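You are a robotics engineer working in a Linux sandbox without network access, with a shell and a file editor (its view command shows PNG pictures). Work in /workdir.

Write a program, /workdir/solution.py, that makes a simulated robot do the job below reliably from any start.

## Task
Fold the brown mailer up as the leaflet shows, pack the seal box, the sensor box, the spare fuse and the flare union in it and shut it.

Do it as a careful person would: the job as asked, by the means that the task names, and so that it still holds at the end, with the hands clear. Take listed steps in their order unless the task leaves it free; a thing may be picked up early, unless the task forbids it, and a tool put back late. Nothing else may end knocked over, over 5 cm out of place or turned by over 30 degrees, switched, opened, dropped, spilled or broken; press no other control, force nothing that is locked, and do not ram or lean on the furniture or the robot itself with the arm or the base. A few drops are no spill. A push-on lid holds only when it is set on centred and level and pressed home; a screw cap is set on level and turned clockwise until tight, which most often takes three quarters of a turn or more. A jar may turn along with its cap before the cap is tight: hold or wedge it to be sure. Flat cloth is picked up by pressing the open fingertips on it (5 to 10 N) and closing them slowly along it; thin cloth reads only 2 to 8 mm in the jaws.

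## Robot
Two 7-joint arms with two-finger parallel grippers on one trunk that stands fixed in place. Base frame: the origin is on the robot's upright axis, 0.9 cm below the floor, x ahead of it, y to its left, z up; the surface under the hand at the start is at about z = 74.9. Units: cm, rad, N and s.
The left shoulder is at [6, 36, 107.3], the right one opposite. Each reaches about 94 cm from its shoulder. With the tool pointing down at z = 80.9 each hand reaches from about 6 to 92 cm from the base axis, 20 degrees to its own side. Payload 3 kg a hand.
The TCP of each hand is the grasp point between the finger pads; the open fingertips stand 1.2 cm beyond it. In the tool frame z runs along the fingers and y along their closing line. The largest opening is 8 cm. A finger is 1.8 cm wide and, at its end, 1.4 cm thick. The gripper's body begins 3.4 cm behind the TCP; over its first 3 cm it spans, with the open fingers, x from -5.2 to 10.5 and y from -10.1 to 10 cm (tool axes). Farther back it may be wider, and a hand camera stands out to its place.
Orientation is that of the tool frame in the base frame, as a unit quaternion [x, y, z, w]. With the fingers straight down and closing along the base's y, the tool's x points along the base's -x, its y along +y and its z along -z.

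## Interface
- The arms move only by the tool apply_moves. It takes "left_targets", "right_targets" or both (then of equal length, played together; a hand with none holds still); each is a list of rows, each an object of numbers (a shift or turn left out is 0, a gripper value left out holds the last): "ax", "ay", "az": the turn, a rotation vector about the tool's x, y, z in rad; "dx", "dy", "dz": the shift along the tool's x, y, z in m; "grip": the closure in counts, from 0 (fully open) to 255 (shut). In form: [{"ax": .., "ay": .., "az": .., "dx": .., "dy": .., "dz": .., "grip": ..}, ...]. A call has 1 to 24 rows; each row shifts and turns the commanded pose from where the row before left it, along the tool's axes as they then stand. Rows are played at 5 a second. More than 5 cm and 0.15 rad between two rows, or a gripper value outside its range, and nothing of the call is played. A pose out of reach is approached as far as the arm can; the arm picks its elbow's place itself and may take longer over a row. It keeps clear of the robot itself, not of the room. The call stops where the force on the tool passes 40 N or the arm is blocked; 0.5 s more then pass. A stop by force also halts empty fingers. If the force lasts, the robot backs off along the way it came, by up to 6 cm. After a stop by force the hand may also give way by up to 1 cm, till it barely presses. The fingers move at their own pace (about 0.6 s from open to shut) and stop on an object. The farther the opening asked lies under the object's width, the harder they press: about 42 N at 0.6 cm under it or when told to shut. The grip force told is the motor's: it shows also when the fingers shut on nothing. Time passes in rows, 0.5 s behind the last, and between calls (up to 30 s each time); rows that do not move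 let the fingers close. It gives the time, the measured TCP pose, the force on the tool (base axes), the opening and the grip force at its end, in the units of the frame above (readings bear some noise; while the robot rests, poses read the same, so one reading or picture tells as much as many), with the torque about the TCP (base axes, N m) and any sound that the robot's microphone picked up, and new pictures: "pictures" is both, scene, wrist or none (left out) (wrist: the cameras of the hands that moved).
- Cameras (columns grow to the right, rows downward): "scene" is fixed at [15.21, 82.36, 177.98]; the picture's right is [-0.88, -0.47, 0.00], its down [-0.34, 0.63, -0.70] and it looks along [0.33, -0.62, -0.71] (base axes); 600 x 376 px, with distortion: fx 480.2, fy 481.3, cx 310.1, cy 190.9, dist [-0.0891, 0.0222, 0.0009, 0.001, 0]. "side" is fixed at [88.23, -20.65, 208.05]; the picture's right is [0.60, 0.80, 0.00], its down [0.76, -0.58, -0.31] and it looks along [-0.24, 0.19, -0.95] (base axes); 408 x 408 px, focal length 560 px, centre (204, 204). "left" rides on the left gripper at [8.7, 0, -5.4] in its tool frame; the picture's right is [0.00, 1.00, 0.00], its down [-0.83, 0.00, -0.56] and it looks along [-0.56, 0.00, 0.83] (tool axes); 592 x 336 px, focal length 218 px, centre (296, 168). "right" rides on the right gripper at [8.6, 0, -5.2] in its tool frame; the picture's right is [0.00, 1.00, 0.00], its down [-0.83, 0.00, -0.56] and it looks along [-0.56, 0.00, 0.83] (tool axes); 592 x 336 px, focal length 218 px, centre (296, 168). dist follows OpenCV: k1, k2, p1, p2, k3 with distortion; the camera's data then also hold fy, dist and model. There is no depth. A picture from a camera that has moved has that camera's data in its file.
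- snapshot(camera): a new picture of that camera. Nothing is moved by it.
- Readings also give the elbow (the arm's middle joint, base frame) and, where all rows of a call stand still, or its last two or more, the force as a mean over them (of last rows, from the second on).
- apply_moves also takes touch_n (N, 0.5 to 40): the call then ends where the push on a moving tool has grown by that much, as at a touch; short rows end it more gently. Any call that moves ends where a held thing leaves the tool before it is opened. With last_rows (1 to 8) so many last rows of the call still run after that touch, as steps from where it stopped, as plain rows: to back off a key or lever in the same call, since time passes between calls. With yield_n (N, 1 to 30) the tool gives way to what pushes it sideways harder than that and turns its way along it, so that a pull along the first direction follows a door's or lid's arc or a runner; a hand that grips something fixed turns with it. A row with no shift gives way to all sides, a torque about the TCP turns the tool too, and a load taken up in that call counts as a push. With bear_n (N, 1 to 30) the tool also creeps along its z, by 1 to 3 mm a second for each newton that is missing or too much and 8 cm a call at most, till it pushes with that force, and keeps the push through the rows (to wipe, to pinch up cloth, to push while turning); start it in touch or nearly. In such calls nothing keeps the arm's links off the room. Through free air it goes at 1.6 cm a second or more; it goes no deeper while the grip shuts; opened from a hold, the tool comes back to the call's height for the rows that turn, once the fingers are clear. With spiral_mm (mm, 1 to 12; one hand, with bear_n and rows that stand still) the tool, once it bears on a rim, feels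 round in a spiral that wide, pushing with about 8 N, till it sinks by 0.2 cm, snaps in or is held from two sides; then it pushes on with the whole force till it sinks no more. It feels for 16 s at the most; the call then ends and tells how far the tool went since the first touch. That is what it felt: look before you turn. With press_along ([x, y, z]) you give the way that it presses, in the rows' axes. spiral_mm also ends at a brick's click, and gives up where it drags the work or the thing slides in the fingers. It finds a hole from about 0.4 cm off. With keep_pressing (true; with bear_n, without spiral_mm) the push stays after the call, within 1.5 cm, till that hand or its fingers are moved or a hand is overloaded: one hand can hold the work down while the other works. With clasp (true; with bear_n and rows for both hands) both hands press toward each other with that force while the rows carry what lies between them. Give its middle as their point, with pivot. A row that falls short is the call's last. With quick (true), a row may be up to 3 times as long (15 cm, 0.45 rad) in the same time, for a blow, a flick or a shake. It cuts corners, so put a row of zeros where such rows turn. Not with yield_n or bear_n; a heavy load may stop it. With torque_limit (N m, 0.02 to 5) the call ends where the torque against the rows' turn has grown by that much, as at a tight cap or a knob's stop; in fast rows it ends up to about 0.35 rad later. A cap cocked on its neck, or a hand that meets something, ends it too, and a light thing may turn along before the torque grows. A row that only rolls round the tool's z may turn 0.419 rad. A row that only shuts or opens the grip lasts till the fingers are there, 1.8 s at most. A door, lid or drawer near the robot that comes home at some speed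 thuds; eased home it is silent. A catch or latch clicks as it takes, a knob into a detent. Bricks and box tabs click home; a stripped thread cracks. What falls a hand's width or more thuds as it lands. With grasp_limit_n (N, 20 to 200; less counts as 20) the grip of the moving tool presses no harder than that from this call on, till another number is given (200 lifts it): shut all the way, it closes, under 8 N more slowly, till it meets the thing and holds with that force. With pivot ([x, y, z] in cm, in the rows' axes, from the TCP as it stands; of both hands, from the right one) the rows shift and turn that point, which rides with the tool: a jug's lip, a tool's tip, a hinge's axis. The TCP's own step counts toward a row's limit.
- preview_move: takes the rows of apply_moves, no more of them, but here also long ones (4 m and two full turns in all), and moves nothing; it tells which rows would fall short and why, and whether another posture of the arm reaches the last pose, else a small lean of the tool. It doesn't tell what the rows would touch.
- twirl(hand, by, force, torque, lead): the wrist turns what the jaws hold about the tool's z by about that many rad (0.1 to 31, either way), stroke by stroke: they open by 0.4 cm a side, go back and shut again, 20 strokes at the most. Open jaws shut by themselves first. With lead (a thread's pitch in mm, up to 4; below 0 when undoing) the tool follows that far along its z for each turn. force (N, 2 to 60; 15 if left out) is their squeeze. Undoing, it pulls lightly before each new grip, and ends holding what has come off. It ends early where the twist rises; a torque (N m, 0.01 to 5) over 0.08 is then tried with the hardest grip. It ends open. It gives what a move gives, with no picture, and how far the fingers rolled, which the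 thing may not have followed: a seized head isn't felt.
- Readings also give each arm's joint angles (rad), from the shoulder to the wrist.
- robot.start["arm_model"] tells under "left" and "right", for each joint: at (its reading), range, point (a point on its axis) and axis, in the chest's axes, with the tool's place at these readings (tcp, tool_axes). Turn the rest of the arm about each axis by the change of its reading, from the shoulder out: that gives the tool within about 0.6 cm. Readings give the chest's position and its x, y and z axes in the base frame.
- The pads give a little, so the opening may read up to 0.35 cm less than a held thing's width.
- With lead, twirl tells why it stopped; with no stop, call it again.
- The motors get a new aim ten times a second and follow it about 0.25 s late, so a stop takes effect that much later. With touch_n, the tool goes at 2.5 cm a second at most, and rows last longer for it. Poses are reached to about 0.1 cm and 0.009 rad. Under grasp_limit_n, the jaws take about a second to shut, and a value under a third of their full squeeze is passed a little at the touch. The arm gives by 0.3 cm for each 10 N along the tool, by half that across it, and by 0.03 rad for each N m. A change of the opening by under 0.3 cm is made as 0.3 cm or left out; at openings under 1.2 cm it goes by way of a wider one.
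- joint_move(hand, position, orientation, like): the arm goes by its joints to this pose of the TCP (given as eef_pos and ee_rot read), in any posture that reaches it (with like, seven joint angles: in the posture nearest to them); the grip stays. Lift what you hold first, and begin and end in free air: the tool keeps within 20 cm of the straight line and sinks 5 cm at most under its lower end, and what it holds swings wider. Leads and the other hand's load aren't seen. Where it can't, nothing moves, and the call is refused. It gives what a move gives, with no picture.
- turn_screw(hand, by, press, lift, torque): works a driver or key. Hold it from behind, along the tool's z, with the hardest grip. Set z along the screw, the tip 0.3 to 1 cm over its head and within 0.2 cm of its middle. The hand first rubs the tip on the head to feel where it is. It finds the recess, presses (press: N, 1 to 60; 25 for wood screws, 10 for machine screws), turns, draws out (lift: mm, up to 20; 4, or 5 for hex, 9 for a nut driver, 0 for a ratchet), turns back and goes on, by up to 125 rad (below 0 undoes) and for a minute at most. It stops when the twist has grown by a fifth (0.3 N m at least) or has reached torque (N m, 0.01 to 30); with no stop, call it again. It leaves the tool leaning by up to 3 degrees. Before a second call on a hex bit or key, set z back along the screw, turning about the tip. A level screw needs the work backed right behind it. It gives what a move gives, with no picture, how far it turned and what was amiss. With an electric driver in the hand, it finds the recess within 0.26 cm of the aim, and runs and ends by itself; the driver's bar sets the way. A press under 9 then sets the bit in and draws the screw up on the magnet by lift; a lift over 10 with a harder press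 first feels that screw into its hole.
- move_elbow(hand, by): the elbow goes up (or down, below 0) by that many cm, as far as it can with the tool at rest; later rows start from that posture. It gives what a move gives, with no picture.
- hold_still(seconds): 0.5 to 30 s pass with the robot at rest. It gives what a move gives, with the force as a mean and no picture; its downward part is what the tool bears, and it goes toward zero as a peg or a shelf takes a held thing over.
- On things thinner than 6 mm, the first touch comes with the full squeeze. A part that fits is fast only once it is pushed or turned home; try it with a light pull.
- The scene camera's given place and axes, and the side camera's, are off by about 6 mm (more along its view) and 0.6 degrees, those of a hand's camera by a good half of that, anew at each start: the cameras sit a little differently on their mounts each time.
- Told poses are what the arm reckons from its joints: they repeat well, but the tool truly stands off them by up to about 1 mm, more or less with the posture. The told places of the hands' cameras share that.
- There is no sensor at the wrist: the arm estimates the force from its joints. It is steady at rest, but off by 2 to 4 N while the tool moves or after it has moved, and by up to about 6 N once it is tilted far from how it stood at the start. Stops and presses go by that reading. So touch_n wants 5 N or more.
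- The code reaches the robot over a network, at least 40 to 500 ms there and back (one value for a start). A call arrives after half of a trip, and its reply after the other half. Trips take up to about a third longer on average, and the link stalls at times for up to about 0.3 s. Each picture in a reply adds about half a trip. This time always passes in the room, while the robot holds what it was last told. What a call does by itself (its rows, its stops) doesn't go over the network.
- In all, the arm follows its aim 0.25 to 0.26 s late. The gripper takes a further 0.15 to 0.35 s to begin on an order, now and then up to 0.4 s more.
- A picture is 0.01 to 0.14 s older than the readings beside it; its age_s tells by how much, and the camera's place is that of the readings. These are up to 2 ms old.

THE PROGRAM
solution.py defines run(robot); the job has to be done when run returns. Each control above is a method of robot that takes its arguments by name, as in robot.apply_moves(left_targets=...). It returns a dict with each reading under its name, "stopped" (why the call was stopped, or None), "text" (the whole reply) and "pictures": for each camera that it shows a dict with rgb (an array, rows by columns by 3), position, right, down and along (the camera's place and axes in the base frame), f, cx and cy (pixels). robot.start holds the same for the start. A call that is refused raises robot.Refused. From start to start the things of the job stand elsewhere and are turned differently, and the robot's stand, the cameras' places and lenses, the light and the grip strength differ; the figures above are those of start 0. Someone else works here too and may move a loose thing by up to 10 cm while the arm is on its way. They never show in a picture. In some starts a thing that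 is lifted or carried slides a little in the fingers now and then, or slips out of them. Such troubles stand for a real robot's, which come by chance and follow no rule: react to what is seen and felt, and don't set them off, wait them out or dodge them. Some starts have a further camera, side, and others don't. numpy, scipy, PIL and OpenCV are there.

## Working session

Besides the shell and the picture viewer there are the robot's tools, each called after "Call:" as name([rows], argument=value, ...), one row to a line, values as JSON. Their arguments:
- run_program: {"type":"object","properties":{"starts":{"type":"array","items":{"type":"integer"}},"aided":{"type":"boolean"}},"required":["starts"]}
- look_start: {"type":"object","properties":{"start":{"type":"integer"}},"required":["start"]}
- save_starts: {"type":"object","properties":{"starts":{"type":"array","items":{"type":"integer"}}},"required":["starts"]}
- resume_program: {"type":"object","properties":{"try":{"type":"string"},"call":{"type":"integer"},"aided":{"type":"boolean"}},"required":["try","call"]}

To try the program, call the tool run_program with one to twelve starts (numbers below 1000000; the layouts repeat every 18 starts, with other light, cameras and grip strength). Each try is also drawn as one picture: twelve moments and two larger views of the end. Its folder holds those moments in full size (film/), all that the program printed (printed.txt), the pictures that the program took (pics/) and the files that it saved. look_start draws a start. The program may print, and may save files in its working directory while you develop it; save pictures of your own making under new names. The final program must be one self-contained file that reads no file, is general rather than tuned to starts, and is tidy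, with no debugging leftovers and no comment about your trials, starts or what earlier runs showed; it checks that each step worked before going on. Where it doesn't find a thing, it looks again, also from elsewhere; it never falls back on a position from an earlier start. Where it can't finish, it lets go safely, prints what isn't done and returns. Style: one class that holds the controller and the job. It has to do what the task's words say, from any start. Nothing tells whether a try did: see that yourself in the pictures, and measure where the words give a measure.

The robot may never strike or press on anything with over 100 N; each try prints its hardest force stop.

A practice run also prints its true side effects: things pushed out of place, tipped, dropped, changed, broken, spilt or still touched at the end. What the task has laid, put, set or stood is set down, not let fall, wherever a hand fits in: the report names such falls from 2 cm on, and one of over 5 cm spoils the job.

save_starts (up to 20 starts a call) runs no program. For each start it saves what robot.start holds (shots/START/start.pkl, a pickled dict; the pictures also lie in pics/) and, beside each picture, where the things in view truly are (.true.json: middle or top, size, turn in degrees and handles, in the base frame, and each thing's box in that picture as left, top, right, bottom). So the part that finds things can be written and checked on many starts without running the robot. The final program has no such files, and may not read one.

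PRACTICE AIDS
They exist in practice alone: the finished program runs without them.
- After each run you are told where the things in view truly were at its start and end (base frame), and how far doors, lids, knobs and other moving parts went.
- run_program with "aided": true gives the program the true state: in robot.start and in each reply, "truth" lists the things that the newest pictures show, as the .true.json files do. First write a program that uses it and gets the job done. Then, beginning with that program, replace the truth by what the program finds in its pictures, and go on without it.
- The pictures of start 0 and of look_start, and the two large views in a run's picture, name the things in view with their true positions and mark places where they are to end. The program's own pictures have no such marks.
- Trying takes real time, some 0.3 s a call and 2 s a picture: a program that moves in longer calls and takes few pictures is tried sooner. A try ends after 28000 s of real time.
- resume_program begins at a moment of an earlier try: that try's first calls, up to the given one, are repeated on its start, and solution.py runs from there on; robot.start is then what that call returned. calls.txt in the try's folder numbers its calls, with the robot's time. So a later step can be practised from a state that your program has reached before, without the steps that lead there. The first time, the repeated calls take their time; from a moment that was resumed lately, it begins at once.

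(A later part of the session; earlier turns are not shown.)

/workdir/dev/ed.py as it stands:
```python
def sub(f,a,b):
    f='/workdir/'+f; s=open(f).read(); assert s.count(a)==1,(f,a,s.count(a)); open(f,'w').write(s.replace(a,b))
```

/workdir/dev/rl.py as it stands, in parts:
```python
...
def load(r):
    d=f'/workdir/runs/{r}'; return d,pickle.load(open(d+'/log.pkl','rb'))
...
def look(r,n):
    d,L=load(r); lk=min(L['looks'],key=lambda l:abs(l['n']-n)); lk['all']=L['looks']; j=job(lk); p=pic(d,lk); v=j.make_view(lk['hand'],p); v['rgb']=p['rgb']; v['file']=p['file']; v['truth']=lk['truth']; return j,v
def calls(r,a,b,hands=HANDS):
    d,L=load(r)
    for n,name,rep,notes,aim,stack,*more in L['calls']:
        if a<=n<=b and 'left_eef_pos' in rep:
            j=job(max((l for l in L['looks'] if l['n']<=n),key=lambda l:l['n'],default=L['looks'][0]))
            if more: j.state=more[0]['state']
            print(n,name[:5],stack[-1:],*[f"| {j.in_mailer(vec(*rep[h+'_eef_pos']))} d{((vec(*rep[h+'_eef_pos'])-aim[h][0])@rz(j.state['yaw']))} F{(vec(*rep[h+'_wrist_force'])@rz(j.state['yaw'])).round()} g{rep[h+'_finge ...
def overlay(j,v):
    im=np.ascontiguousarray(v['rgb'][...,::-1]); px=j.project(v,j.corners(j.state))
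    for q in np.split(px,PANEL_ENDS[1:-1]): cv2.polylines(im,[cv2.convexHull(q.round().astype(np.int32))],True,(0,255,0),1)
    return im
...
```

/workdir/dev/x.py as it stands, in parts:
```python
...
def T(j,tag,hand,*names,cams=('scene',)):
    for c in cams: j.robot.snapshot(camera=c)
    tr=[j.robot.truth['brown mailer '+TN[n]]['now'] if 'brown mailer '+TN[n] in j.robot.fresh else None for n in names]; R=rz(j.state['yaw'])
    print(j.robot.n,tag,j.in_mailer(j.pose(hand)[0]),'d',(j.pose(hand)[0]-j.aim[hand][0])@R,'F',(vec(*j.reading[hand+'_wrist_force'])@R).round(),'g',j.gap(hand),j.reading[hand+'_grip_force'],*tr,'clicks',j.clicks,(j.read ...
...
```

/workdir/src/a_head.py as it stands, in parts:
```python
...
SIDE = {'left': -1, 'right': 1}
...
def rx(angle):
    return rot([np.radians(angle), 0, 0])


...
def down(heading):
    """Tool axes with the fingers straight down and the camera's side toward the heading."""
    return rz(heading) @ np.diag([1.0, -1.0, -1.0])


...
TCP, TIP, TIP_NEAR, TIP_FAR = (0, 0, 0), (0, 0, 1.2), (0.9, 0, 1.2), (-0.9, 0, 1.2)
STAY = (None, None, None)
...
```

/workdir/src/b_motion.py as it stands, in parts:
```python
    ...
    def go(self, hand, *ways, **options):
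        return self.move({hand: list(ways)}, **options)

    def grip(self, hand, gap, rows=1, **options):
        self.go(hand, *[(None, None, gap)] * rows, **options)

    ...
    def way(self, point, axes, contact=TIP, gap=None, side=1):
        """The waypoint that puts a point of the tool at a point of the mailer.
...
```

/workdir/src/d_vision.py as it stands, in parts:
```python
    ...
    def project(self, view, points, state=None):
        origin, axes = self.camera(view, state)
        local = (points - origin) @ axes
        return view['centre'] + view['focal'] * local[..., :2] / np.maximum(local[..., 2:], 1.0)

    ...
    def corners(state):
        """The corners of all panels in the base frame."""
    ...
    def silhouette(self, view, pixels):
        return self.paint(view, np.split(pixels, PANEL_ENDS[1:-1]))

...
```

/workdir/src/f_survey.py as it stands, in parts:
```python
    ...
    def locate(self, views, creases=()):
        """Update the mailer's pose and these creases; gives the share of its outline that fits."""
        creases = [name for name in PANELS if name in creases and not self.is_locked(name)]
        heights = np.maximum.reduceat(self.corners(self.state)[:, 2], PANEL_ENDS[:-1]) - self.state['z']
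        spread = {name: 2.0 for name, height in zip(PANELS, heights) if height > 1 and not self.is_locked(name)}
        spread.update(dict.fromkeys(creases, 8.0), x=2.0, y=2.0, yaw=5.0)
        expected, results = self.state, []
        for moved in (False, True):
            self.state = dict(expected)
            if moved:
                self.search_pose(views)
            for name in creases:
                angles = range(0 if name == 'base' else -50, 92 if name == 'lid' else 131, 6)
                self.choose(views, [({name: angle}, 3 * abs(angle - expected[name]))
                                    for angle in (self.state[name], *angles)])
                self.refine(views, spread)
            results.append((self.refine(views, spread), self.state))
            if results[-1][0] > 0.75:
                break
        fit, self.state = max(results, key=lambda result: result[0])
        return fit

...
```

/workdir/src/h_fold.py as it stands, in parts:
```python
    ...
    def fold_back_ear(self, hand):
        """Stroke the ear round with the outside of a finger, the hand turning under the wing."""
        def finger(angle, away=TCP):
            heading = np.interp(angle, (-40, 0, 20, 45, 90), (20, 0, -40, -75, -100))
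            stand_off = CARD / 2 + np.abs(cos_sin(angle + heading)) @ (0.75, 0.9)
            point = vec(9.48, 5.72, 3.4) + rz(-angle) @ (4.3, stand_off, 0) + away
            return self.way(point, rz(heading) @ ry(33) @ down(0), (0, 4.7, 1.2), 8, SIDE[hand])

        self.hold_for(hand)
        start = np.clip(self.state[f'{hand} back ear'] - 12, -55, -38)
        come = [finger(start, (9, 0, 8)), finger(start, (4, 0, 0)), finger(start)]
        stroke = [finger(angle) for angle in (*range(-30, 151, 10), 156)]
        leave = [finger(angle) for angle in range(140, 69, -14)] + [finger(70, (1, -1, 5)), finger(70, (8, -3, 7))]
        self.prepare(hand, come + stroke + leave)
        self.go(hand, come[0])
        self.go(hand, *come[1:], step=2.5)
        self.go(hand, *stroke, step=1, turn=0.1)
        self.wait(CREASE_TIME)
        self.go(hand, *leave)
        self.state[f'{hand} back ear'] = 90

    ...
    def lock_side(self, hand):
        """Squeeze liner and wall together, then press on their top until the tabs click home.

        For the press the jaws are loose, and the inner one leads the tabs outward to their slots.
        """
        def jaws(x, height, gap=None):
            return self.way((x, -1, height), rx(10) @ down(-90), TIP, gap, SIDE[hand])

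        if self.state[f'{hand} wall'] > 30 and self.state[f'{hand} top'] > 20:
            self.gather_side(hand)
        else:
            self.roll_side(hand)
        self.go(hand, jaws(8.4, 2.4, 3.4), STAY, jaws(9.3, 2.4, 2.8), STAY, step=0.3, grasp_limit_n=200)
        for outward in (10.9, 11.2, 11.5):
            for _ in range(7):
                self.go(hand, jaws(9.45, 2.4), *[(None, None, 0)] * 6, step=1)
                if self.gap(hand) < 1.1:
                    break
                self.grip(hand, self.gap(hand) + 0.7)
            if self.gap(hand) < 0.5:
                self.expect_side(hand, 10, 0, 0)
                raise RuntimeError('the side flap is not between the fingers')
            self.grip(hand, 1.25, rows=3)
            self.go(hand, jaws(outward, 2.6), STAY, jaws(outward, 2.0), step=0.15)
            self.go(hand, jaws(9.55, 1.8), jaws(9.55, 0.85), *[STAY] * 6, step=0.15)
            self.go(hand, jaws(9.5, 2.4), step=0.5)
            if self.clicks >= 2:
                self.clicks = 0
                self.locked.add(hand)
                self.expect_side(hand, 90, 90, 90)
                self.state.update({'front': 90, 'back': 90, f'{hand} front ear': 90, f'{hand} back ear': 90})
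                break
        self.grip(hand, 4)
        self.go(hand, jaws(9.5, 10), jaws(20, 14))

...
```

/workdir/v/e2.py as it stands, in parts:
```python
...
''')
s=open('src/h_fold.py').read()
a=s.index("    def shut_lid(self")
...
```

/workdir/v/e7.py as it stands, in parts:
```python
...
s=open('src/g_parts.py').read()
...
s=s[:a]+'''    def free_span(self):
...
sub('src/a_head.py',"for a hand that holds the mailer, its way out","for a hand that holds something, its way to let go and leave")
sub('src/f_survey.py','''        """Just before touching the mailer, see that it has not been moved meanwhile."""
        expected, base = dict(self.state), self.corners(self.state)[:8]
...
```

```bash
cd /workdir && for s in 212 213 214; do echo "## $s"; awk '/== step 7/,/== step 13/' runs/046_start$s/log.txt | grep -v confirm | sed 's/ err [-0-9. ]* tilt / T/' | cut -c1-210; done
```

```text
## 212
184 t360 == step 7 fold the right back ear crease
186 t360 fit 0.95 (45.5,0.5,-128.1) T0 fw=93/93 bw=90 l=5/2 lfe=-34/-36 lbe=-25 rfe=-38 rbe=-30/-28
196 t379 fit 0.98 (55.0,0.2,-89.9) T0 fw=91/90 bw=89/91 l=3/1 lfe=-34/-36 lbe=-25/-28 rfe=-38/-38 rbe=-29
196 t379   hold_front left 7 -90 Fmax 8 2
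203 t415   fold_back_ear right Fmax 8 3
205 t418 fit 0.98 (55.0,0.1,-90.0) T0 fw=90/90 bw=82/84 l=4/1 lfe=-34/-36 lbe=-25/-28 rfe=-38/-38 rbe=90
205 t418 == step 8 fold the right front ear crease
206 t418 fit 0.98 (55.0,0.0,-90.0) T0 fw=90/90 bw=82/84 l=4/1 lfe=-34/-36 lbe=-25/-28 rfe=-37/-38 rbe=90
206 t418   hold_front left 7 -90 Fmax 0 0
211 t446   fold_front_ear right Fmax 8 2
213 t448 fit 1.00 (55.0,0.1,-89.8) T0 fw=89/90 bw=82/84 l=3/1 lfe=-34/-36 lbe=-25/-28 rfe=91/90 rbe=90
213 t448 == step 9 fold the left back ear crease
214 t448 fit 1.00 (55.0,0.1,-89.8) T0 fw=88/90 bw=82/84 l=3/1 lfe=-34/-36 lbe=-25/-28 rfe=91/90 rbe=90 rlw=3
225 t468 fit 1.00 (54.9,0.1,-90.1) T0 fw=89/90 bw=82/84 l=3/1 lfe=-34/-36 lbe=-25 rfe=91/89 rbe=90/91 rlw=3/0
225 t468   hold_front right 7 -90 Fmax 3 5
232 t502   fold_back_ear left Fmax 19 11
234 t504 fit 0.98 (54.8,0.2,-90.0) T0 fw=89/90 bw=88/90 l=3/0 lfe=-34/-35 lbe=90 llw=3 rfe=91/89 rbe=90/91 rlw=3/0
234 t504 == step 10 fold the left front ear crease
235 t504 fit 0.98 (54.8,0.2,-90.0) T0 fw=89/90 bw=88/90 l=3/0 lfe=-34/-35 lbe=90 llw=3 rfe=91/89 rbe=90/91 rlw=3/0
235 t504   hold_front right 7 -90 Fmax 0 0
240 t531   fold_front_ear left Fmax 2 8
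242 t533 fit 1.00 (54.8,0.2,-89.9) T0 fw=88/90 bw=88/90 l=3/0 lfe=91/89 lbe=90 llw=4 rfe=91/89 rbe=90/91 rlw=3/0
242 t533 == step 11 lock the left side
243 t533 fit 1.00 (54.8,0.3,-90.0) T0 fw=88/90 bw=88/90 lfe=91/89 lbe=89 llw=4 rfe=91/89 rbe=90/91 rlw=3/0
243 t533   hold_front right 7 -90 Fmax 0 0
247 t544   right_back_wall left Fmax 5 7
256 t568   roll_side left Fmax 5 7
264 t590   lock_side left Fmax 26 17 heard: click, click
266 t591 fit 0.96 (54.9,0.2,-89.9) T0 l=-3/1 rfe=91/89 rbe=90/91 rlw=3/0
266 t591 == step 12 lock the right side
267 t591 fit 0.99 (54.8,0.2,-89.7) T0 l=-3/1 rfe=91/89 rbe=90/91 rlw=3/0
278 t611 fit 0.97 (54.8,0.2,-89.7) T0 l=-3/1 lwt=90/83 liw=90/96 rfe=91/89 rbe=90
278 t611   hold_front left 7 -90 Fmax 8 1
286 t633   roll_side right Fmax 9 3
294 t654   lock_side right Fmax 15 26 heard: click, click
296 t656 fit 0.99 (54.8,0.2,-89.7) T0 lwt=90/83 liw=90/96
296 t656 == step 13 open the lid wide
## 213
149 t274 == step 7 fold the right back ear crease
151 t274 fit 0.86 (45.4,0.8,-132.8) T0 fw=93/92 bw=93 lfe=-34/-36 lbe=-26 rfe=-37 rbe=-33/-29 rlw=-5/0 row=3
161 t290 fit 0.99 (54.8,-0.8,-90.2) T0 fw=91/90 bw=93/91 tf=-3 lfe=-34/-36 lbe=-26/-29 rfe=-36/-37 rbe=-31 rlw=-4 row=3
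161 t290   hold_front left 7 -90 Fmax 8 2
168 t326   fold_back_ear right Fmax 8 3
170 t328 fit 0.98 (54.8,-0.9,-90.0) T0 fw=90/90 bw=85/84 tf=-4 lfe=-34/-36 lbe=-26/-29 rfe=-36/-37 rbe=89 row=3
170 t328 == step 8 fold the right front ear crease
171 t328 fit 0.98 (54.8,-0.9,-90.0) T0 fw=90/90 bw=84/84 tf=-4 lfe=-34/-36 lbe=-26/-29 rfe=-36/-37 rbe=89 row=3
171 t328   hold_front left 7 -90 Fmax 0 0
176 t357   fold_front_ear right Fmax 7 3
178 t359 fit 1.00 (54.9,-0.9,-90.0) T0 fw=90/90 bw=84/84 tf=-4 lfe=-34/-36 lbe=-26/-29 rfe=90/89 rbe=89 row=3
178 t359 == step 9 fold the left back ear crease
179 t359 fit 1.00 (54.9,-0.8,-90.0) T0 fw=90/90 bw=84/84 tf=-4 lfe=-34/-36 lbe=-26/-29 rfe=90/89 rbe=89 row=3
190 t377 fit 0.99 (54.7,-0.9,-90.2) T0 fw=90/90 bw=83/84 lfe=-35/-36 lbe=-26 rfe=90/89 rbe=89/88 row=3/1
190 t377   hold_front right 7 -90 Fmax 2 8
197 t410   fold_back_ear left Fmax 8 13
199 t412 fit 0.90 (54.7,-0.8,-90.0) T0 fw=90/90 bw=91/91 lfe=-34/-36 lbe=90 rfe=90/89 rbe=89/88 row=3/0
199 t412 == step 10 fold the left front ear crease
200 t412 fit 0.90 (54.7,-0.8,-90.0) T0 fw=90/90 bw=91/91 lfe=-34/-36 lbe=90 rfe=90/89 rbe=89/88 row=3/0
200 t412   hold_front right 7 -90 Fmax 0 0
205 t441   fold_front_ear left Fmax 1 7
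207 t443 fit 0.93 (54.7,-0.8,-90.0) T0 fw=89/90 bw=91/91 tf=-3 lfe=91/91 lbe=90 rfe=90/89 rbe=89/88 row=3/0
207 t443 == step 11 lock the left side
208 t443 fit 0.92 (54.8,-0.9,-90.1) T0 fw=88/90 bw=91/91 tf=-3 lfe=91/91 lbe=90 rfe=90/89 rbe=89/88 row=3/0
208 t443   hold_front right 7 -90 Fmax 0 0
212 t453   right_back_wall left Fmax 3 8
221 t476   roll_side left Fmax 5 8
231 t498   lock_side left Fmax 28 13 stopped in row 7 (left hand): the held thing left the tool; the commanded pose is now the measured one heard: click, click
233 t499 fit 0.62 (54.7,-0.9,-89.9) T1 bw=90/77 tf=-3 rfe=90/89 rbe=89/88 row=3/1
233 t499 == step 12 lock the right side
234 t499 fit 0.63 (54.8,-0.9,-90.0) T1 bw=90/77 l=4/1 rfe=90/89 rbe=89/88 row=3/1
245 t518 fit 0.91 (54.7,-0.9,-90.2) T1 bw=90/77 l=-17/1 tf=-7 lbe=90/-43 rfe=90/89 rbe=89 row=3
245 t518   hold_front left 7 -90 Fmax 2 2
253 t539   roll_side right Fmax 3 3
265 t564   lock_side right Fmax 16 30 stopped in row 3 (right hand): the held thing left the tool; the commanded pose is now the measured one heard: click, click
267 t566 fit 0.78 (54.6,-0.8,-89.9) T0 bw=90/86 l=-17/1 tf=-7 lbe=90/-63
267 t566 == step 13 open the lid wide
## 214
145 t261 == step 7 fold the right back ear crease
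147 t261 fit 0.91 (44.3,-1.2,-108.8) T0 fw=93 bw=93 lfe=-35/-36 lbe=-27 rfe=-36 rbe=-31/-28
157 t276 fit 0.97 (54.9,3.9,-90.1) T0 fw=91/90 bw=92/92 lfe=-35/-36 lbe=-27/-28 rfe=-36/-38 rbe=-30
157 t276   hold_front left 7 -90 Fmax 8 2
164 t309   fold_back_ear right Fmax 8 4
166 t311 fit 0.98 (54.9,3.7,-90.1) T0 fw=89/90 bw=83/83 lfe=-35/-36 lbe=-27/-28 rfe=-37/-38 rbe=89
166 t311 == step 8 fold the right front ear crease
167 t311 fit 0.98 (55.0,3.7,-90.1) T0 fw=89/90 bw=82/83 lfe=-35/-36 lbe=-27/-28 rfe=-37/-38 rbe=89
167 t311   hold_front left 7 -90 Fmax 0 0
172 t340   fold_front_ear right Fmax 8 2
174 t342 fit 1.00 (54.9,3.7,-90.0) T0 fw=88/90 bw=82/83 lfe=-35/-36 lbe=-27/-28 rfe=92/88 rbe=89
174 t342 == step 9 fold the left back ear crease
175 t342 fit 1.00 (54.9,3.7,-89.9) T0 fw=87/90 bw=82/83 lfe=-35/-36 lbe=-27/-28 rfe=92/88 rbe=89
186 t360 fit 0.98 (54.8,3.8,-89.9) T0 fw=89/90 bw=83/83 lfe=-34/-36 lbe=-27 rfe=92/88 rbe=89/87
186 t360   hold_front right 7 -90 Fmax 3 6
193 t393   fold_back_ear left Fmax 5 8
195 t395 fit 0.92 (54.8,3.9,-89.8) T0 fw=90/90 bw=90/91 lfe=-35/-35 lbe=90 rfe=92/88 rbe=89/87
195 t395 == step 10 fold the left front ear crease
196 t395 fit 0.91 (54.8,3.9,-89.9) T0 fw=90/90 bw=90/91 lfe=-35/-35 lbe=90 rfe=92/88 rbe=89/87
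196 t395   hold_front right 7 -90 Fmax 0 0
201 t424   fold_front_ear left Fmax 3 6
203 t426 fit 0.91 (54.8,3.9,-89.9) T0 fw=89/90 bw=90/91 lfe=91/89 lbe=90 llw=3 rfe=92/88 rbe=89/87
203 t426 == step 11 lock the left side
204 t426 fit 0.92 (54.8,3.9,-90.0) T0 fw=88/90 bw=90/91 lfe=91/89 lbe=90 llw=3 rfe=92/88 rbe=89/87
204 t426   hold_front right 7 -90 Fmax 0 0
208 t435   right_back_wall left Fmax 3 6
217 t458   roll_side left Fmax 4 7
227 t480   lock_side left Fmax 27 12 heard: click, click stopped in row 7 (left hand): the held thing left the tool; the commanded pose is now the measured one
229 t482 fit 0.60 (54.8,3.9,-89.8) T1 bw=90/78 l=4/1 tf=3 llw=3 rfe=92/88 rbe=89/87
229 t482 == step 12 lock the right side
230 t482 fit 0.60 (54.8,3.9,-89.8) T1 bw=90/78 l=5/1 tf=3 rfe=92/88 rbe=89/87
241 t502 fit 0.63 (54.7,3.8,-89.6) T1 bw=90/78 l=5/1 tf=3 lbe=90/-47 rfe=92/88 rbe=89
241 t502   hold_front left 7 -90 Fmax 5 3
249 t522   roll_side right Fmax 5 3
263 t557   lock_side right Fmax 20 29 heard: click, click
265 t559 fit 0.98 (54.7,4.0,-89.4) T0 bw=90/86 l=-6/1 lbe=90/-63
265 t559 == step 13 open the lid wide
```

```bash
cd /workdir/dev && python -c "
from rl import *
t=[]
for r,n in (('046_start213',190),('046_start213',199),('046_start212',234),('046_start213',170)):
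    j,v=look(r,n); t.append(overlay(j,v))
    name=v['hand']+' back ear'
    print(r,n,[(a,int(v['votes'][j.silhouette(v,j.project(v,j.corners({**j.state,name:a})))].sum())) for a in range(-50,131,20)])
cv2.imwrite('../v/o.png',np.vstack([np.hstack(t[:2]),np.hstack(t[2:])]))
calls('046_start213',190,197,('left',))
calls('046_start212',226,232,('left',))
calls('046_start213',162,168,('right',))
"
```

```text
046_start213 190 [(-50, 22626), (-30, 22767), (-10, 22656), (10, 22542), (30, 22505), (50, 22450), (70, 22451), (90, 22441), (110, 22441), (130, 22441)]
046_start213 199 [(-50, 15721), (-30, 15772), (-10, 15670), (10, 15587), (30, 15584), (50, 15537), (70, 15529), (90, 15527), (110, 15527), (130, 15527)]
046_start212 234 [(-50, 15944), (-30, 15909), (-10, 15916), (10, 16102), (30, 16279), (50, 16367), (70, 16369), (90, 16369), (110, 16370), (130, 16370)]
046_start213 170 [(-50, 16947), (-30, 16932), (-10, 17019), (10, 17245), (30, 17358), (50, 17361), (70, 17360), (90, 17360), (110, 17360), (130, 17360)]
191 joint ['fold_back_ear'] | [-25.37  -0.94  30.96] d[-0.02 -0.01  0.05] F[ 1. -1. -1.] g3.5
192 apply ['fold_back_ear'] | [-20.11  13.87  12.35] d[ 0.09 -0.07 -0.05] F[-1.  1. -0.] g7.98
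193 apply ['fold_back_ear'] | [-11.35  14.18   4.63] d[-0.14  0.24  0.23] F[-4.  7. -0.] g7.9
194 apply ['fold_back_ear'] | [-17.62   3.07   4.36] d[ 0.03  0.04 -0.04] F[-1.  1. -1.] g7.98
195 apply ['fold_back_ear'] | [-10.55   1.26   4.35] d[ 0.04 -0.06 -0.05] F[-1. -1. -2.] g7.98
196 hold_ ['fold_back_ear'] | [-10.56   1.26   4.36] d[ 0.03 -0.05 -0.04] F[-1. -1. -2.] g7.98
197 apply ['fold_back_ear'] | [-24.74  -1.44  11.42] d[-0.01  0.05  0.02] F[-0. -0. -1.] g7.98
226 joint ['fold_back_ear'] | [-24.82  -0.91  30.97] d[0.05 0.01 0.01] F[-1.  0. -1.] g3.49
227 apply ['fold_back_ear'] | [-20.27  13.97  12.37] d[-0.02  0.05 -0.03] F[-1.  1. -1.] g7.99
228 apply ['fold_back_ear'] | [-11.96  14.5    4.91] d[-0.71  0.58  0.51] F[-13.  11.  10.] g7.91
229 apply ['fold_back_ear'] | [-17.79   3.01   4.77] d[-0.13 -0.02  0.37] F[-6. -0. 11.] g7.95
230 apply ['fold_back_ear'] | [-10.23   1.07   4.74] d[ 0.36 -0.25  0.34] F[ 2. -6.  9.] g7.99
231 hold_ ['fold_back_ear'] | [-10.22   1.07   4.73] d[ 0.37 -0.25  0.33] F[ 3. -5.  9.] g7.99
232 apply ['fold_back_ear'] | [-24.68  -1.49  11.5 ] d[ 0.06 -0.    0.1 ] F[-2.  1.  2.] g7.99
162 joint ['fold_back_ear'] | [24.67 -0.6  30.93] d[0.01 0.05 0.02] F[-1. -0.  1.] g7.98
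163 apply ['fold_back_ear'] | [19.83 14.22 12.34] d[ 0.01  0.07 -0.06] F[-1. -1.  0.] g7.98
164 apply ['fold_back_ear'] | [10.84 14.22  4.39] d[ 0.02  0.07 -0.01] F[ 1. -2. -1.] g7.98
165 apply ['fold_back_ear'] | [17.92  3.58  4.39] d[ 0.02  0.01 -0.01] F[ 0. -1.  3.] g7.94
166 apply ['fold_back_ear'] | [10.6   1.33  4.45] d[0.02 0.01 0.05] F[2. 1. 2.] g7.94
167 hold_ ['fold_back_ear'] | [10.59  1.33  4.45] d[0.01 0.01 0.05] F[2. 1. 2.] g7.98
168 apply ['fold_back_ear'] | [24.69 -1.48 11.39] d[-0.04  0.01 -0.01] F[ 0. -1.  1.] g7.98
```

View /workdir/v/o.png

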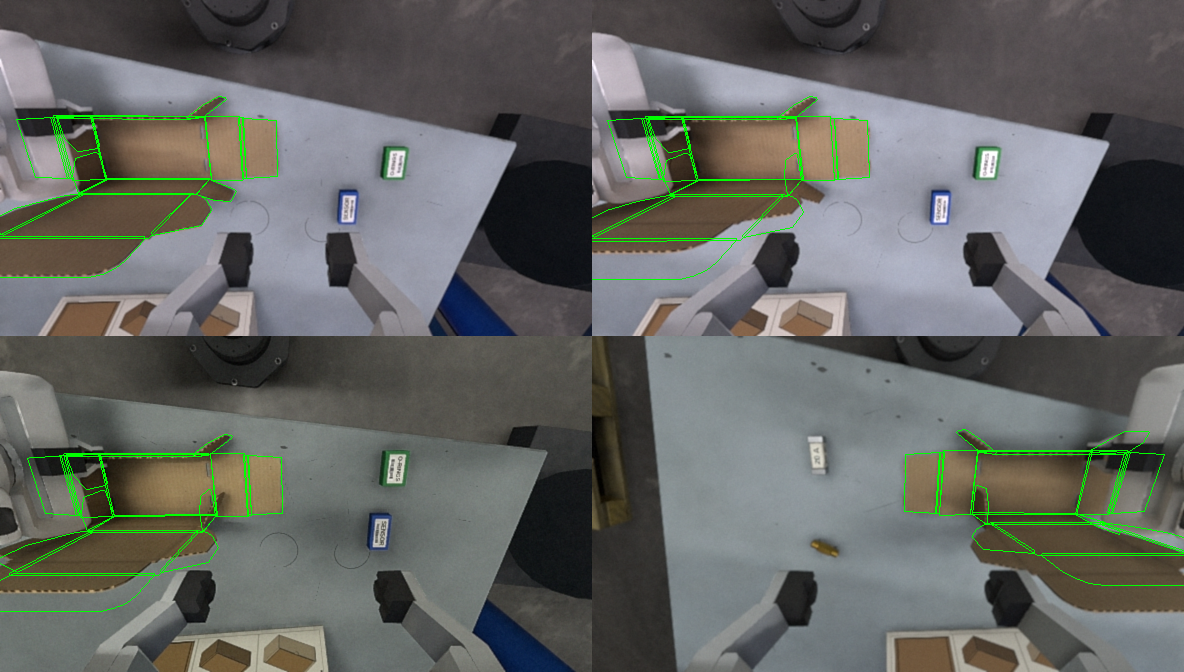

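```bash
cd /workdir && for s in 216 217; do echo "## $s"; awk '/== step 9/,/== step 12/' runs/046_start$s/log.txt | grep -v "confirm\|==\|hold_front" | sed 's/ err [-0-9. ]* tilt / T/' | cut -c1-170 | sed -n '2,4p;7,20p'; done; cat dev/relocate.py; cd dev; python -c "
from rl import *
d,L=load('046_start217'); ns=[c[0] for c in L['calls'] if c[5][:1]==['lock_side']]
calls('046_start217',ns[0]+9,ns[0]+26,('left',))"
```

```text
## 216
211 t466 fit 0.91 (54.8,-1.0,-90.3) T0 fw=89/90 bw=84/84 lfe=-33/-35 lbe=-27 rfe=91/89 rbe=89/90 rwt=3/-0
218 t501   fold_back_ear left Fmax 18 17
220 t504 fit 0.98 (54.8,-1.0,-90.2) T0 fw=90/90 bw=89/91 lfe=-34/-35 lbe=89 rfe=91/89 rbe=89/90 rwt=3/-0
228 t534 fit 1.00 (54.8,-1.0,-90.3) T0 fw=90/90 bw=89/91 lfe=91/90 lbe=89 rfe=91/89 rbe=89/90 rwt=3/-0
229 t534 fit 0.99 (54.8,-1.0,-90.3) T0 fw=89/90 bw=89/91 lfe=91/90 lbe=89 rfe=91/89 rbe=89/90 rwt=3/-0
233 t546   right_back_wall left Fmax 2 10
242 t572   roll_side left Fmax 8 10
256 t611   lock_side left Fmax 28 17 heard: click, click
258 t613 fit 0.97 (54.8,-1.0,-90.4) T0 l=-4/1 rfe=91/89 rbe=89/90 rwt=3/1
## 217
183 t374 fit 0.99 (54.9,0.2,-89.9) T0 fw=89/90 bw=83/84 lfe=-34/-35 lbe=-26 rfe=91/89 rbe=90/90
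190 t407   fold_back_ear left Fmax 17 13
192 t409 fit 0.99 (54.9,0.2,-89.8) T0 fw=90/90 bw=90/91 lfe=-35/-35 lbe=89 rfe=91/89 rbe=90/90
200 t440 fit 1.00 (54.8,0.3,-89.7) T0 fw=89/90 bw=90/91 tf=-3 lfe=91/89 lbe=89 rfe=91/89 rbe=90/90
201 t440 fit 1.00 (54.9,0.2,-89.9) T0 fw=89/90 bw=90/91 tf=-3 lfe=91/89 lbe=89 rfe=91/89 rbe=90/90
205 t450   right_back_wall left Fmax 2 6
214 t474   roll_side left Fmax 5 7
226 t500   lock_side left Fmax 27 17 stopped in row 4 (left hand): the held thing left the tool; the commanded pose is now the measured one stopped in row 3 (left hand): 
228 t502 fit 0.99 (54.9,0.1,-89.8) T0 l=-3/1 rfe=91/89 rbe=90/89
"""re-run locate offline on every inspect of a run, from the logged expected state: relocate.py RUN n crease,crease"""
from rl import *
r=sys.argv[1]
for a in sys.argv[2:]:
    ns,cr=a.split(':'); ns=list(map(int,ns.split(','))); j,_=look(r,ns[0]); V=[look(r,n)[1] for n in ns]
    import time; t=time.time(); f=j.locate(V,[c for c in cr.split(',') if c]); m=V[0]['truth'].get('brown mailer') or V[-1]['truth']['brown mailer']
    print(ns,round(f,2),vec(j.state['x']-m['centre'][0],j.state['y']-m['centre'][1],wrap(j.state['yaw']-m['yaw'])),{n:round(j.state[n]) for n in PANELS if abs(j.state[n])>2 and not j.is_locked(n)},round(time.time()-t,1))
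211 apply ['roll_side'] | [-21.11   2.01   5.53] d[ 0.02  0.02 -0.  ] F[-0.  1.  1.] g4.61
212 apply ['roll_side'] | [-12.72  -1.22  11.87] d[-0.   -0.01 -0.02] F[0. 1. 1.] g4.59
213 apply ['roll_side'] | [-7.72 -1.21  4.15] d[0.08 0.   0.08] F[1. 1. 4.] g4.61
214 apply ['roll_side'] | [-7.7  -1.17  3.66] d[0.1  0.04 0.08] F[2. 2. 3.] g4.61
215 apply ['lock_side'] | [-8.28 -1.13  3.62] d[1.02 0.08 0.04] F[0. 2. 2.] g3.26 stopped in row 4 (left hand): the held thing left the tool; 
216 apply ['lock_side'] | [-8.27 -1.14  3.62] d[ 0.01 -0.01  0.  ] F[-0.  2.  2.] g3.26
217 apply ['lock_side'] | [-9.05 -1.28  3.53] d[ 0.25 -0.08 -0.05] F[ 6. -2.  2.] g2.75
218 apply ['lock_side'] | [-9.47 -1.21  3.52] d[-0.02 -0.01 -0.06] F[ 0. -0.  1.] g0.9
219 apply ['lock_side'] | [-9.38 -1.25  3.59] d[ 0.07 -0.05  0.01] F[3. 1. 0.] g1.28
220 apply ['lock_side'] | [-9.54 -1.27  3.68] d[ 1.36 -0.07  0.5 ] F[3. 0. 0.] g1.24 stopped in row 3 (left hand): the held thing left the tool; 
221 apply ['lock_side'] | [-9.53 -1.29  3.65] d[ 0.01 -0.02 -0.03] F[ 4.  0. -0.] g1.26
222 apply ['lock_side'] | [-10.27  -1.43   3.41] d[ 0.63 -0.22  0.23] F[16. -3.  3.] g1.45
223 apply ['lock_side'] | [-9.46 -1.17  3.13] d[0.09 0.03 1.1 ] F[-4. -4. 26.] g1.21 heard: click, click
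224 apply ['lock_side'] | [-9.52 -1.2   3.52] d[-0.02  0.   -0.06] F[ 1.  0. -1.] g1.22
225 apply ['lock_side'] | [-9.55 -1.11  3.55] d[-0.05  0.09 -0.03] F[-0.  1. -1.] g4.01
226 apply ['lock_side'] | [-19.99  -1.13  15.14] d[ 0.01  0.07 -0.04] F[1. 1. 0.] g4.01
227 apply [] | [-24.85  -0.87  30.87] d[ 0.04  0.07 -0.09] F[-0.  1.  1.] g4.01
```

```bash
cd /workdir && cat > v/e1.py <<'EOF'
def experiment(j):
    hand='left'
    def jaws(x, height, gap=None):
        return j.way((x, -1, height), rx(10) @ down(-90), TIP, gap, SIDE[hand])
    N=('left wall','left top','left liner','back','front')
    T(j,'start',hand,*N)
    j.go(hand, jaws(10.9, 2.6), STAY, step=0.15); T(j,'out',hand,*N)
    j.go(hand, jaws(10.9, 2.0), step=0.15); T(j,'out down',hand,*N)
    j.go(hand, jaws(9.55, 1.8), jaws(9.55, 0.95), *[STAY] * 6, step=0.15); T(j,'press',hand,*N)
    j.go(hand, jaws(9.5, 2.4), step=0.5); T(j,'up',hand,*N)
    j.go(hand, jaws(9.45, 2.4), *[(None, None, 0)] * 6, step=1); T(j,'squeeze',hand,*N)
    j.grip(hand, 1.25, rows=3)
    j.go(hand, jaws(11.2, 2.6), STAY, jaws(11.2, 2.0), step=0.15); T(j,'out',hand,*N)
    j.go(hand, jaws(9.55, 1.8), jaws(9.55, 0.95), *[STAY] * 6, step=0.15); T(j,'press',hand,*N)
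    j.go(hand, jaws(9.5, 2.4), step=0.5); T(j,'up',hand,*N)
EOF
python dev/x.py 046_start217 224 v/e1.py
```

```text
(no output)
```

Call:
resume_program(try="046_start217", call=224, aided=true)

```text
start 217: the program ran to its end; ended at 525 s after 18 calls; force stops 0; side effects: kit mailer front is still touched; kit mailer left inner is still touched; picture: runs/047_start217/film.png
truly, at the start (base frame, cm): brown mailer middle [54.2, 0.3, 73.7], turned -102.0 degrees; seal box middle [49.9, 41.9, 74.5], turned -70.0 degrees; brown mailer inside top [54.6, 0.3, 73.8], turned -102.0 degrees; sensor box middle [45.8, 23.8, 74.4], turned 123.0 degrees; spare fuse middle [39.8, -20.0, 74.7], turned -58.0 degrees; flare union middle [62.8, -25.7, 74.4], turned 22.0 degrees; brown mailer right inner wall middle [50.3, -18.6, 73.7], turned to 0.0 degrees (shut 90.0, open 0.0); brown mailer right wall top middle [50.9, -15.4, 73.7], turned to 0.0 degrees (shut 90.0, open 0.0); brown mailer right outer wall middle [51.6, -12.2, 73.7], turned to -0.0 degrees (shut 90.0, open 0.0); brown mailer right back ear middle [60.1, -13.1, 73.7], turned to 0.0 degrees (shut 90.0, open 0.0); brown mailer right front ear middle [43.5, -9.7, 73.7], turned to -0.0 degrees (shut 90.0, open 0.0); brown mailer right lid wing middle [68.8, -13.8, 73.7], turned to 0.0 degrees (shut 90.0, open 0.0); brown mailer left inner wall middle [58.2, 19.2, 73.7], turned to 0.0 degrees (shut 90.0, open 0.0); brown mailer left front ear middle [48.4, 13.8, 73.7], turned to -0.0 degrees (shut 90.0, open 0.0); brown mailer left wall top middle [57.5, 16.1, 73.7], turned to 0.0 degrees (shut 90.0, open 0.0); brown mailer left outer wall middle [56.8, 12.9, 73.7], turned to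 -0.0 degrees (shut 90.0, open 0.0)
truly, at the end (base frame, cm): brown mailer middle [54.9, 0.2, 73.7], turned -90.0 degrees; seal box middle [49.9, 41.9, 74.5], turned -70.0 degrees; brown mailer inside top [55.3, 0.2, 73.8], turned -90.0 degrees; sensor box middle [44.2, 33.1, 74.4], turned -180.0 degrees; spare fuse middle [60.1, -42.9, 74.7], turned 1.0 degrees; flare union middle [50.3, -39.9, 74.4], turned 0.0 degrees; brown mailer left outer wall middle [54.8, 10.0, 76.7], turned to 89.5 degrees (shut 90.0, open 0.0); brown mailer left inner wall middle [54.8, 9.3, 76.7], turned to 91.1 degrees (shut 90.0, open 0.0); brown mailer left front ear middle [51.7, 9.6, 76.5], turned to 89.5 degrees (shut 90.0, open 0.0); brown mailer left wall top middle [54.8, 9.7, 79.6], turned to 88.2 degrees (shut 90.0, open 0.0); brown mailer right front ear middle [51.8, -9.4, 76.5], turned to 88.9 degrees (shut 90.0, open 0.0); brown mailer left back ear middle [58.1, 9.7, 76.6], turned to 89.5 degrees (shut 90.0, open 0.0); brown mailer front wall middle [49.3, 0.1, 76.6], turned to 90.1 degrees (shut 90.0, open 0.0); brown mailer right back ear middle [58.2, -9.3, 76.6], turned to 89.4 degrees (shut 90.0, open 0.0); brown mailer right outer wall middle [55.0, -12.6, 73.7], turned to 0.9 degrees (shut 90.0, open 0.0); brown mailer left lid wing middle [60.8, 11.1, 85.2], turned to 0.0 degrees (shut 90.0, open 0.0)
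truly, parts that move: brown mailer right inner wall turns from 90 (shut) to 0 (open) degrees: 0 at the start, 0 to 0 on the way, -0 at the end; brown mailer right wall top turns from 90 (shut) to 0 (open) degrees: 0 at the start, 0 to 1.2 on the way, 1.2 at the end; brown mailer right outer wall turns from 90 (shut) to 0 (open) degrees: -0 at the start, -0 to 3.2 on the way, 0.9 at the end; brown mailer right back ear turns from 90 (shut) to 0 (open) degrees: 0 at the start, -52.5 to 153 on the way, 89.4 at the end; brown mailer right front ear turns from 90 (shut) to 0 (open) degrees: -0 at the start, -66.7 to 150.1 on the way, 88.9 at the end; brown mailer right lid wing turns from 90 (shut) to 0 (open) degrees: 0 at the start, 0 to 0.2 on the way, 0.1 at the end; brown mailer left inner wall turns from 90 (shut) to 0 (open) degrees: 0 at the start, 0 to 122.9 on the way, 91.1 at the end; brown mailer left front ear turns from 90 (shut) to 0 (open) degrees: -0 at the start, -62.8 to 149.7 on the way, 89.5 at the end
225 start [-9.52 -1.2   3.53] d [-0.02  0.   -0.05] F [ 1.  0. -1.] g 1.22 0.7 89.6 79.0 100.1 None 89.9 clicks 0 
227 out [-10.27  -1.37   3.79] d [ 0.63 -0.16  0.01] F [17. -3. -2.] g 1.45 8.3 89.7 79.0 101.3 None 89.9 clicks 0 
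229 out down [-10.23  -1.35   3.49] d [ 0.67 -0.14  0.31] F [15. -1.  6.] g 1.43 7.7 89.7 79.0 101.3 None 89.9 clicks 0 
231 press [-9.47 -1.1   3.01] d [0.08 0.1  0.88] F [-2. -5. 23.] g 1.21 0.0 90.4 89.4 91.0 None 90.0 clicks 0 
233 up [-9.48 -1.13  3.47] d [ 0.02  0.07 -0.11] F [ 0. -0.  1.] g 1.21 0.2 89.5 88.2 91.1 None 90.0 clicks 0 
235 squeeze [-9.44 -1.14  3.47] d [ 0.01  0.06 -0.11] F [ 1. -2.  1.] g 0.94 34.0 89.6 87.9 92.6 None 90.1 clicks 0 
238 out [-10.37  -1.44   3.47] d [ 0.83 -0.23  0.29] F [17. -3.  7.] g 1.5 8.8 89.6 86.6 93.8 None 90.0 clicks 0 
240 press [-9.49 -1.1   3.  ] d [0.06 0.1  0.87] F [-3. -4. 26.] g 1.24 0.0 90.4 89.4 91.0 None 90.1 clicks 0 
242 up [-9.5  -1.15  3.47] d [ 0.    0.05 -0.11] F [1. 1. 0.] g 1.26 0.3 89.5 88.2 91.1 None 90.1 clicks 0
```

```bash
cd /workdir && python - <<'EOF'
import sys; sys.path.insert(0,'dev')
from ed import sub
sub('src/h_fold.py',"""        For the press the jaws are loose, and the inner one leads the tabs outward to their slots.
        \"\"\"
        def jaws(x, height, gap=None):
            return self.way((x, -1, height), rx(10) @ down(-90), TIP, gap, SIDE[hand])
""","""        For the press the jaws are loose, and the inner one leads the tabs outward to their slots.
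        The tabs click as they enter, so one more press follows to seat them fully.
        \"\"\"
        def jaws(x, height, gap=None):
            return self.way((x, -1, height), rx(10) @ down(-90), TIP, gap, SIDE[hand])

        def seat(outward):
            self.go(hand, jaws(outward, 2.6), STAY, jaws(outward, 2.0), step=0.15)
            self.go(hand, jaws(9.55, 1.8), jaws(9.55, 0.95), *[STAY] * 6, step=0.15)
            self.go(hand, jaws(9.5, 2.4), step=0.5)
""")
sub('src/h_fold.py',"""            self.go(hand, jaws(outward, 2.6), STAY, jaws(outward, 2.0), step=0.15)
            self.go(hand, jaws(9.55, 1.8), jaws(9.55, 0.85), *[STAY] * 6, step=0.15)
            self.go(hand, jaws(9.5, 2.4), step=0.5)
            if self.clicks >= 2:
""","""            seat(outward)
            if self.clicks >= 2:
                seat(10.9)
""")
sub('src/h_fold.py',"""start = np.clip(self.state[f'{hand} back ear'] - 12, -55, -38)""",
"""start = np.clip(self.state[f'{hand} back ear'] - 15 - max(90 - self.state['back'], 0), -62, -44)""")
sub('src/f_survey.py',"""[({name: angle}, 3 * abs(angle - expected[name]))""","""[({name: angle}, 3 * min(abs(angle - expected[name]), 25))""")
EOF
cat > dev/relocate_all.py <<'EOF'
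"""re-run every step check of some runs offline; also as if the fold had been expected before it was made"""
from rl import *
def creases(g):
    if 'crease' in g:
        c=g[9:-7]; return [c]+(['back'] if 'back ear' in c else ['lid'] if 'wing' in c or c=='tuck' else ['base'] if c in('front','back') else [])
    if 'lock' in g: return ['back',g.split()[2]+' wall']
    return ['lid'] if 'lid' in g else []
AFTER={'ear':90,'wing':95,'tuck':53,'front':92}
for d in sorted(sum((glob.glob(f'/workdir/runs/{a}*') for a in sys.argv[1:]),[])):
    r=d.split('/')[-1]; _,L=load(r); steps=[(int(l.split()[0]),l.split(None,5)[5].strip()) for l in open(d+'/log.txt') if ' == ' in l]
    groups=[]
    for lk in L['looks']:
        if lk['stack'] or not lk['calibrated']: continue
        if groups and groups[-1][-1]['n']==lk['n']-1 and groups[-1][-1]['state']==lk['state']: groups[-1].append(lk)
        else: groups.append([lk])
    out=[]
    for g in groups:
        n0,goal=[s for s in steps if s[0]<g[0]['n']][-1]; cr=creases(goal)
        if not cr: continue
        if goal=='fold the back crease' and g[0]['state']['front']>50: cr.append('lid')
        j,_=look(r,g[0]['n']); V=[look(r,l['n'])[1] for l in g]; ab=''.join(w[0] for w in cr[0].split()); tag=''
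        if g[0]['n']==n0+1 and 'crease' in goal and cr[0].split()[-1] in AFTER: j.state[cr[0]]=AFTER[cr[0].split()[-1]]; tag='?'
        f=j.locate(V,cr); out.append(f"{tag}{ab}="+','.join(f'{j.state[c]:.0f}' for c in cr)+(f'({f:.2f})' if f<.75 else ''))
    print(r[9:],*out,flush=True)
EOF
cd dev && (python relocate_all.py 046 > ../v/r1.txt & python relocate_all.py 043_start13 043_start15 > ../v/r2.txt; wait; cat ../v/r1.txt ../v/r2.txt)
```

```text
212 b=0,0 b=30,30 ?f=4,30 f=94,27 b=28,27,-1 b=90,-1,5 ?rbe=-30,90 rbe=90,82 ?rfe=-37 rfe=91 ?lbe=90,82 lbe=90,88 ?lfe=-34 lfe=91 b=88,1 b=90,90 b=90,2 b=90,90 l=-2 l=-24 ?lw=0,-23 lw=93,-22 ?rw=-1,-22 rw=93,-22 t=-2,-22 t=55,-21 l=-21 l=82 l=86
213 b=1,1(0.72) b=31,30 ?f=4,30 f=92,28 b=29,28,-2 b=93,-1,2 ?rbe=-33,93 rbe=89,85 ?rfe=-36 rfe=90 ?lbe=90,84 lbe=-35,91 ?lfe=-34 lfe=91 b=91,-1 b=90,90(0.62) b=90,3(0.63) b=90,90 l=-5 l=-28 ?lw=-3,-26 lw=92,-23 ?rw=-1,-23 rw=93,-22 t=-3,-22 t=125,-26 l=-25 l=82 l=85
214 b=1,1 b=31,31 ?f=3,31 f=94,-1 b=27,-1,0 b=93,-0,1 ?rbe=-31,93 rbe=89,83 ?rfe=-37 rfe=92 ?lbe=90,82 lbe=-36,90 ?lfe=-35 lfe=91 b=90,0 b=90,90(0.60) b=90,1(0.60) b=90,90 l=-6 l=-26 ?lw=-3,-25 lw=93,-21 ?rw=-1,-21 rw=95,-19 t=-6,-19 t=56,-21 l=-21 l=82 l=85
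215 b=0,0 b=30,31 ?f=3,30 f=95,-1 b=28,-1,-1 b=88,-1,9 ?rbe=-28,88 rbe=91,82 ?rfe=-36 rfe=92 ?lbe=90,83 lbe=-33,89 ?lfe=-34 lfe=91 b=87,-1 b=90,90(0.60) b=90,-0(0.61) b=90,90 l=-7 l=-27 ?lw=-3,-26 lw=93,-22 ?rw=-2,-22 rw=94,-19 t=-4,-19 t=59,-22 l=-23 l=82 l=87
216 b=1,1 b=32,32 ?f=1,32 f=93,-1 b=29,-1,-2 b=93,-1,0 ?rbe=-29,93 rbe=89,84 ?rfe=90 rfe=91 ?lbe=90,84 lbe=89,89 ?lfe=-35 lfe=91 b=89,-1 b=90,90 b=90,1 b=90,90 l=-2 l=-25 ?lw=-1,-23 lw=92,-22 ?rw=-0,-22 rw=94,-22 t=-4,-22 t=57,-23 l=-23 l=81 l=86
217 b=1,0 b=31,31 ?f=3,31 f=95,-1 b=27,-1,-0 b=92,-1,2 ?rbe=-30,92 rbe=90,83 ?rfe=-37 rfe=91 ?lbe=90,83 lbe=89,90 ?lfe=-35 lfe=91 b=90,-0 b=90,90 b=90,1 b=90,90 l=-1 l=-24 ?lw=-1,-22 lw=93,-22 ?rw=-1,-21 rw=93,-22 t=-5,-22 t=58,-27 l=-23 l=82 l=87
136 b=1,0 b=31,30 ?f=4,30 f=93,28 b=29,28,-1 b=92,-1,3 ?rbe=-32,92 rbe=89,85 ?rfe=90 rfe=91 b=84,1 b=90,90 ?lbe=90,90 lbe=89,90 ?lfe=-36 lfe=90 b=90,2 b=90,90 l=-1 l=-23 ?lw=-0,-22 lw=94,-21 ?rw=3,-21 rw=94,-22 t=-5,-21 t=55,-21 l=-21 l=81 l=86
137 b=0,-0 b=30,30 ?f=2,30 f=95,-1 b=27,-1,-0 b=91,-1,4 ?rbe=-30,91 rbe=90,84 ?rfe=-37 rfe=91 b=84,-0 b=90,90 ?lbe=90,90 lbe=89,90 ?lfe=-34 lfe=91 b=90,-0 b=90,90 l=-2 l=-23 ?lw=-1,-23 lw=93,-21 ?rw=4,-21 rw=94,-22 t=-2,-22 t=54,-21 l=-23 l=82 l=86
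138 b=1,0 b=31,30 ?f=3,30 f=95,-1 b=28,-1,-2 b=93,-0,1 ?rbe=-30,93 rbe=89,84 ?rfe=-36 rfe=91 b=83,0 b=90,90 ?lbe=90,90 lbe=89,90 ?lfe=90 lfe=91 b=90,1 b=90,90 l=1 l=-22 ?lw=0,-22 lw=93,-21 ?rw=1,-21 rw=95,-20 t=-3,-21 t=54,-20 l=-20 l=82 l=86
151 b=1,0 b=30,30 ?f=5,30 f=93,28 b=29,28,-1 b=94,0,2 ?rbe=-31,94 rbe=89,83 ?rfe=-34 rfe=91 b=83,1 b=90,90 ?lbe=90,90 lbe=89,90 ?lfe=-35 lfe=91 b=90,2 b=90,90 l=2 l=-22 ?lw=-1,-21 lw=99,-21 ?rw=-0,-21 rw=95,-21 t=-7,-21 t=55,-20 l=-20 l=83 l=87
157 b=0,-0 b=30,30 ?f=2,30 f=92,26 b=26,26,-0 b=89,-1,7 ?rbe=-29,89 rbe=90,81 ?rfe=-37 rfe=92 b=82,2 b=90,90 ?lbe=90,90 lbe=89,90 ?lfe=-35 lfe=90 b=90,2 b=90,90 l=1 l=-23 ?lw=-1,-22 lw=100,-21 ?rw=-0,-21 rw=93,-22 t=-2,-21 t=58,-26 l=-23 l=82 l=86
```

```bash
cd /workdir/dev && cat > earv.py <<'EOF'
from rl import *
for d in sorted(sum((glob.glob(f'/workdir/runs/{a}*') for a in sys.argv[1:]),[])):
    r=d.split('/')[-1]; _,L=load(r); steps=[(int(l.split()[0]),l.split(None,5)[5].strip()) for l in open(d+'/log.txt') if ' == ' in l]
    out=[]
    for i,lk in enumerate(L['looks']):
        if lk['stack'] or not lk['calibrated']: continue
        n0,goal=[s for s in steps if s[0]<lk['n']][-1]
        if ' ear' not in goal or lk['hand'] not in goal: continue
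        c=goal[9:-7]; j,v=look(r,lk['n']); j.state=next(l for l in L['looks'][i+1:] if l['state']!=lk['state'])['state']
        f=lambda a:int(v['votes'][j.silhouette(v,j.project(v,j.corners({**j.state,c:a})))].sum())
        sc=[(f(a)-f(90),a) for a in range(-50,-13,6)]
        out.append(f"{''.join(w[0] for w in c.split())}{'<' if lk['n']<=n0+2 else '>'}{max(sc)[0]}")
    print(r[9:],*out,flush=True)
EOF
python earv.py 046 043
```

```text
129 rbe<-6 rbe>-489 rfe<105 rfe>-200 lbe>-361 lfe<90 lfe>-123
136 rbe<-26 rbe>-477 rfe<72 rfe>-157 lbe>-443 lfe<93 lfe>-140
137 rbe<157 rbe>-443 rfe<122 rfe>-192 lbe>-417 lfe<98 lfe>-155
138 rbe<-27 rbe>-538 rfe<136 rfe>-177 lbe>-430 lfe<79 lfe>-127
140 rbe<-7 rbe>-380 rfe<98 rfe>-193 lbe>-427 lfe<116 lfe>-142
141 rbe<-16 rbe>-509 rfe<96 rfe>-130 lbe>-435 lfe<93 lfe>-166
142 rbe<114 rbe>-515 rfe<142 rfe>-202 lbe>-381 lfe<104 lfe>-106
143 rbe<94 rbe>-555 rfe<151 rfe>-165 lbe>-360 lfe<102 lfe>-121
144 rbe<46 rbe>-424 rfe<117 rfe>-150 lbe>-449 lfe<137 lfe>-166
146 rbe<26 rbe>-497 rfe<123 rfe>-174 lbe>-392 lfe<40 lfe>-118
151 rbe<1 rbe>-565 rfe<172 rfe>-160 lbe>-443 lfe<111 lfe>-136
157 rbe<74 rbe>-565 rfe<169 rfe>-192 lbe>-420 lfe<111 lfe>-118
212 rbe<-6 rbe>-523 rfe<136 rfe>-162 lbe>-433 lfe<128 lfe>-187
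213 rbe<-46 rbe>-512 rfe<92 rfe>-150 lbe>270 lfe<134 lfe>-165
214 rbe<126 rbe>-550 rfe<141 rfe>-196 lbe>263 lfe<118 lfe>-135
215 rbe<116 rbe>-553 rfe<168 rfe>-176 lbe>273 lfe<134 lfe>-181
216 rbe<32 rbe>-487 rfe<77 rfe>-175 lbe>-412 lfe<96 lfe>-157
217 rbe<29 rbe>-532 rfe<131 rfe>-199 lbe>-402 lfe<126 lfe>-181
```

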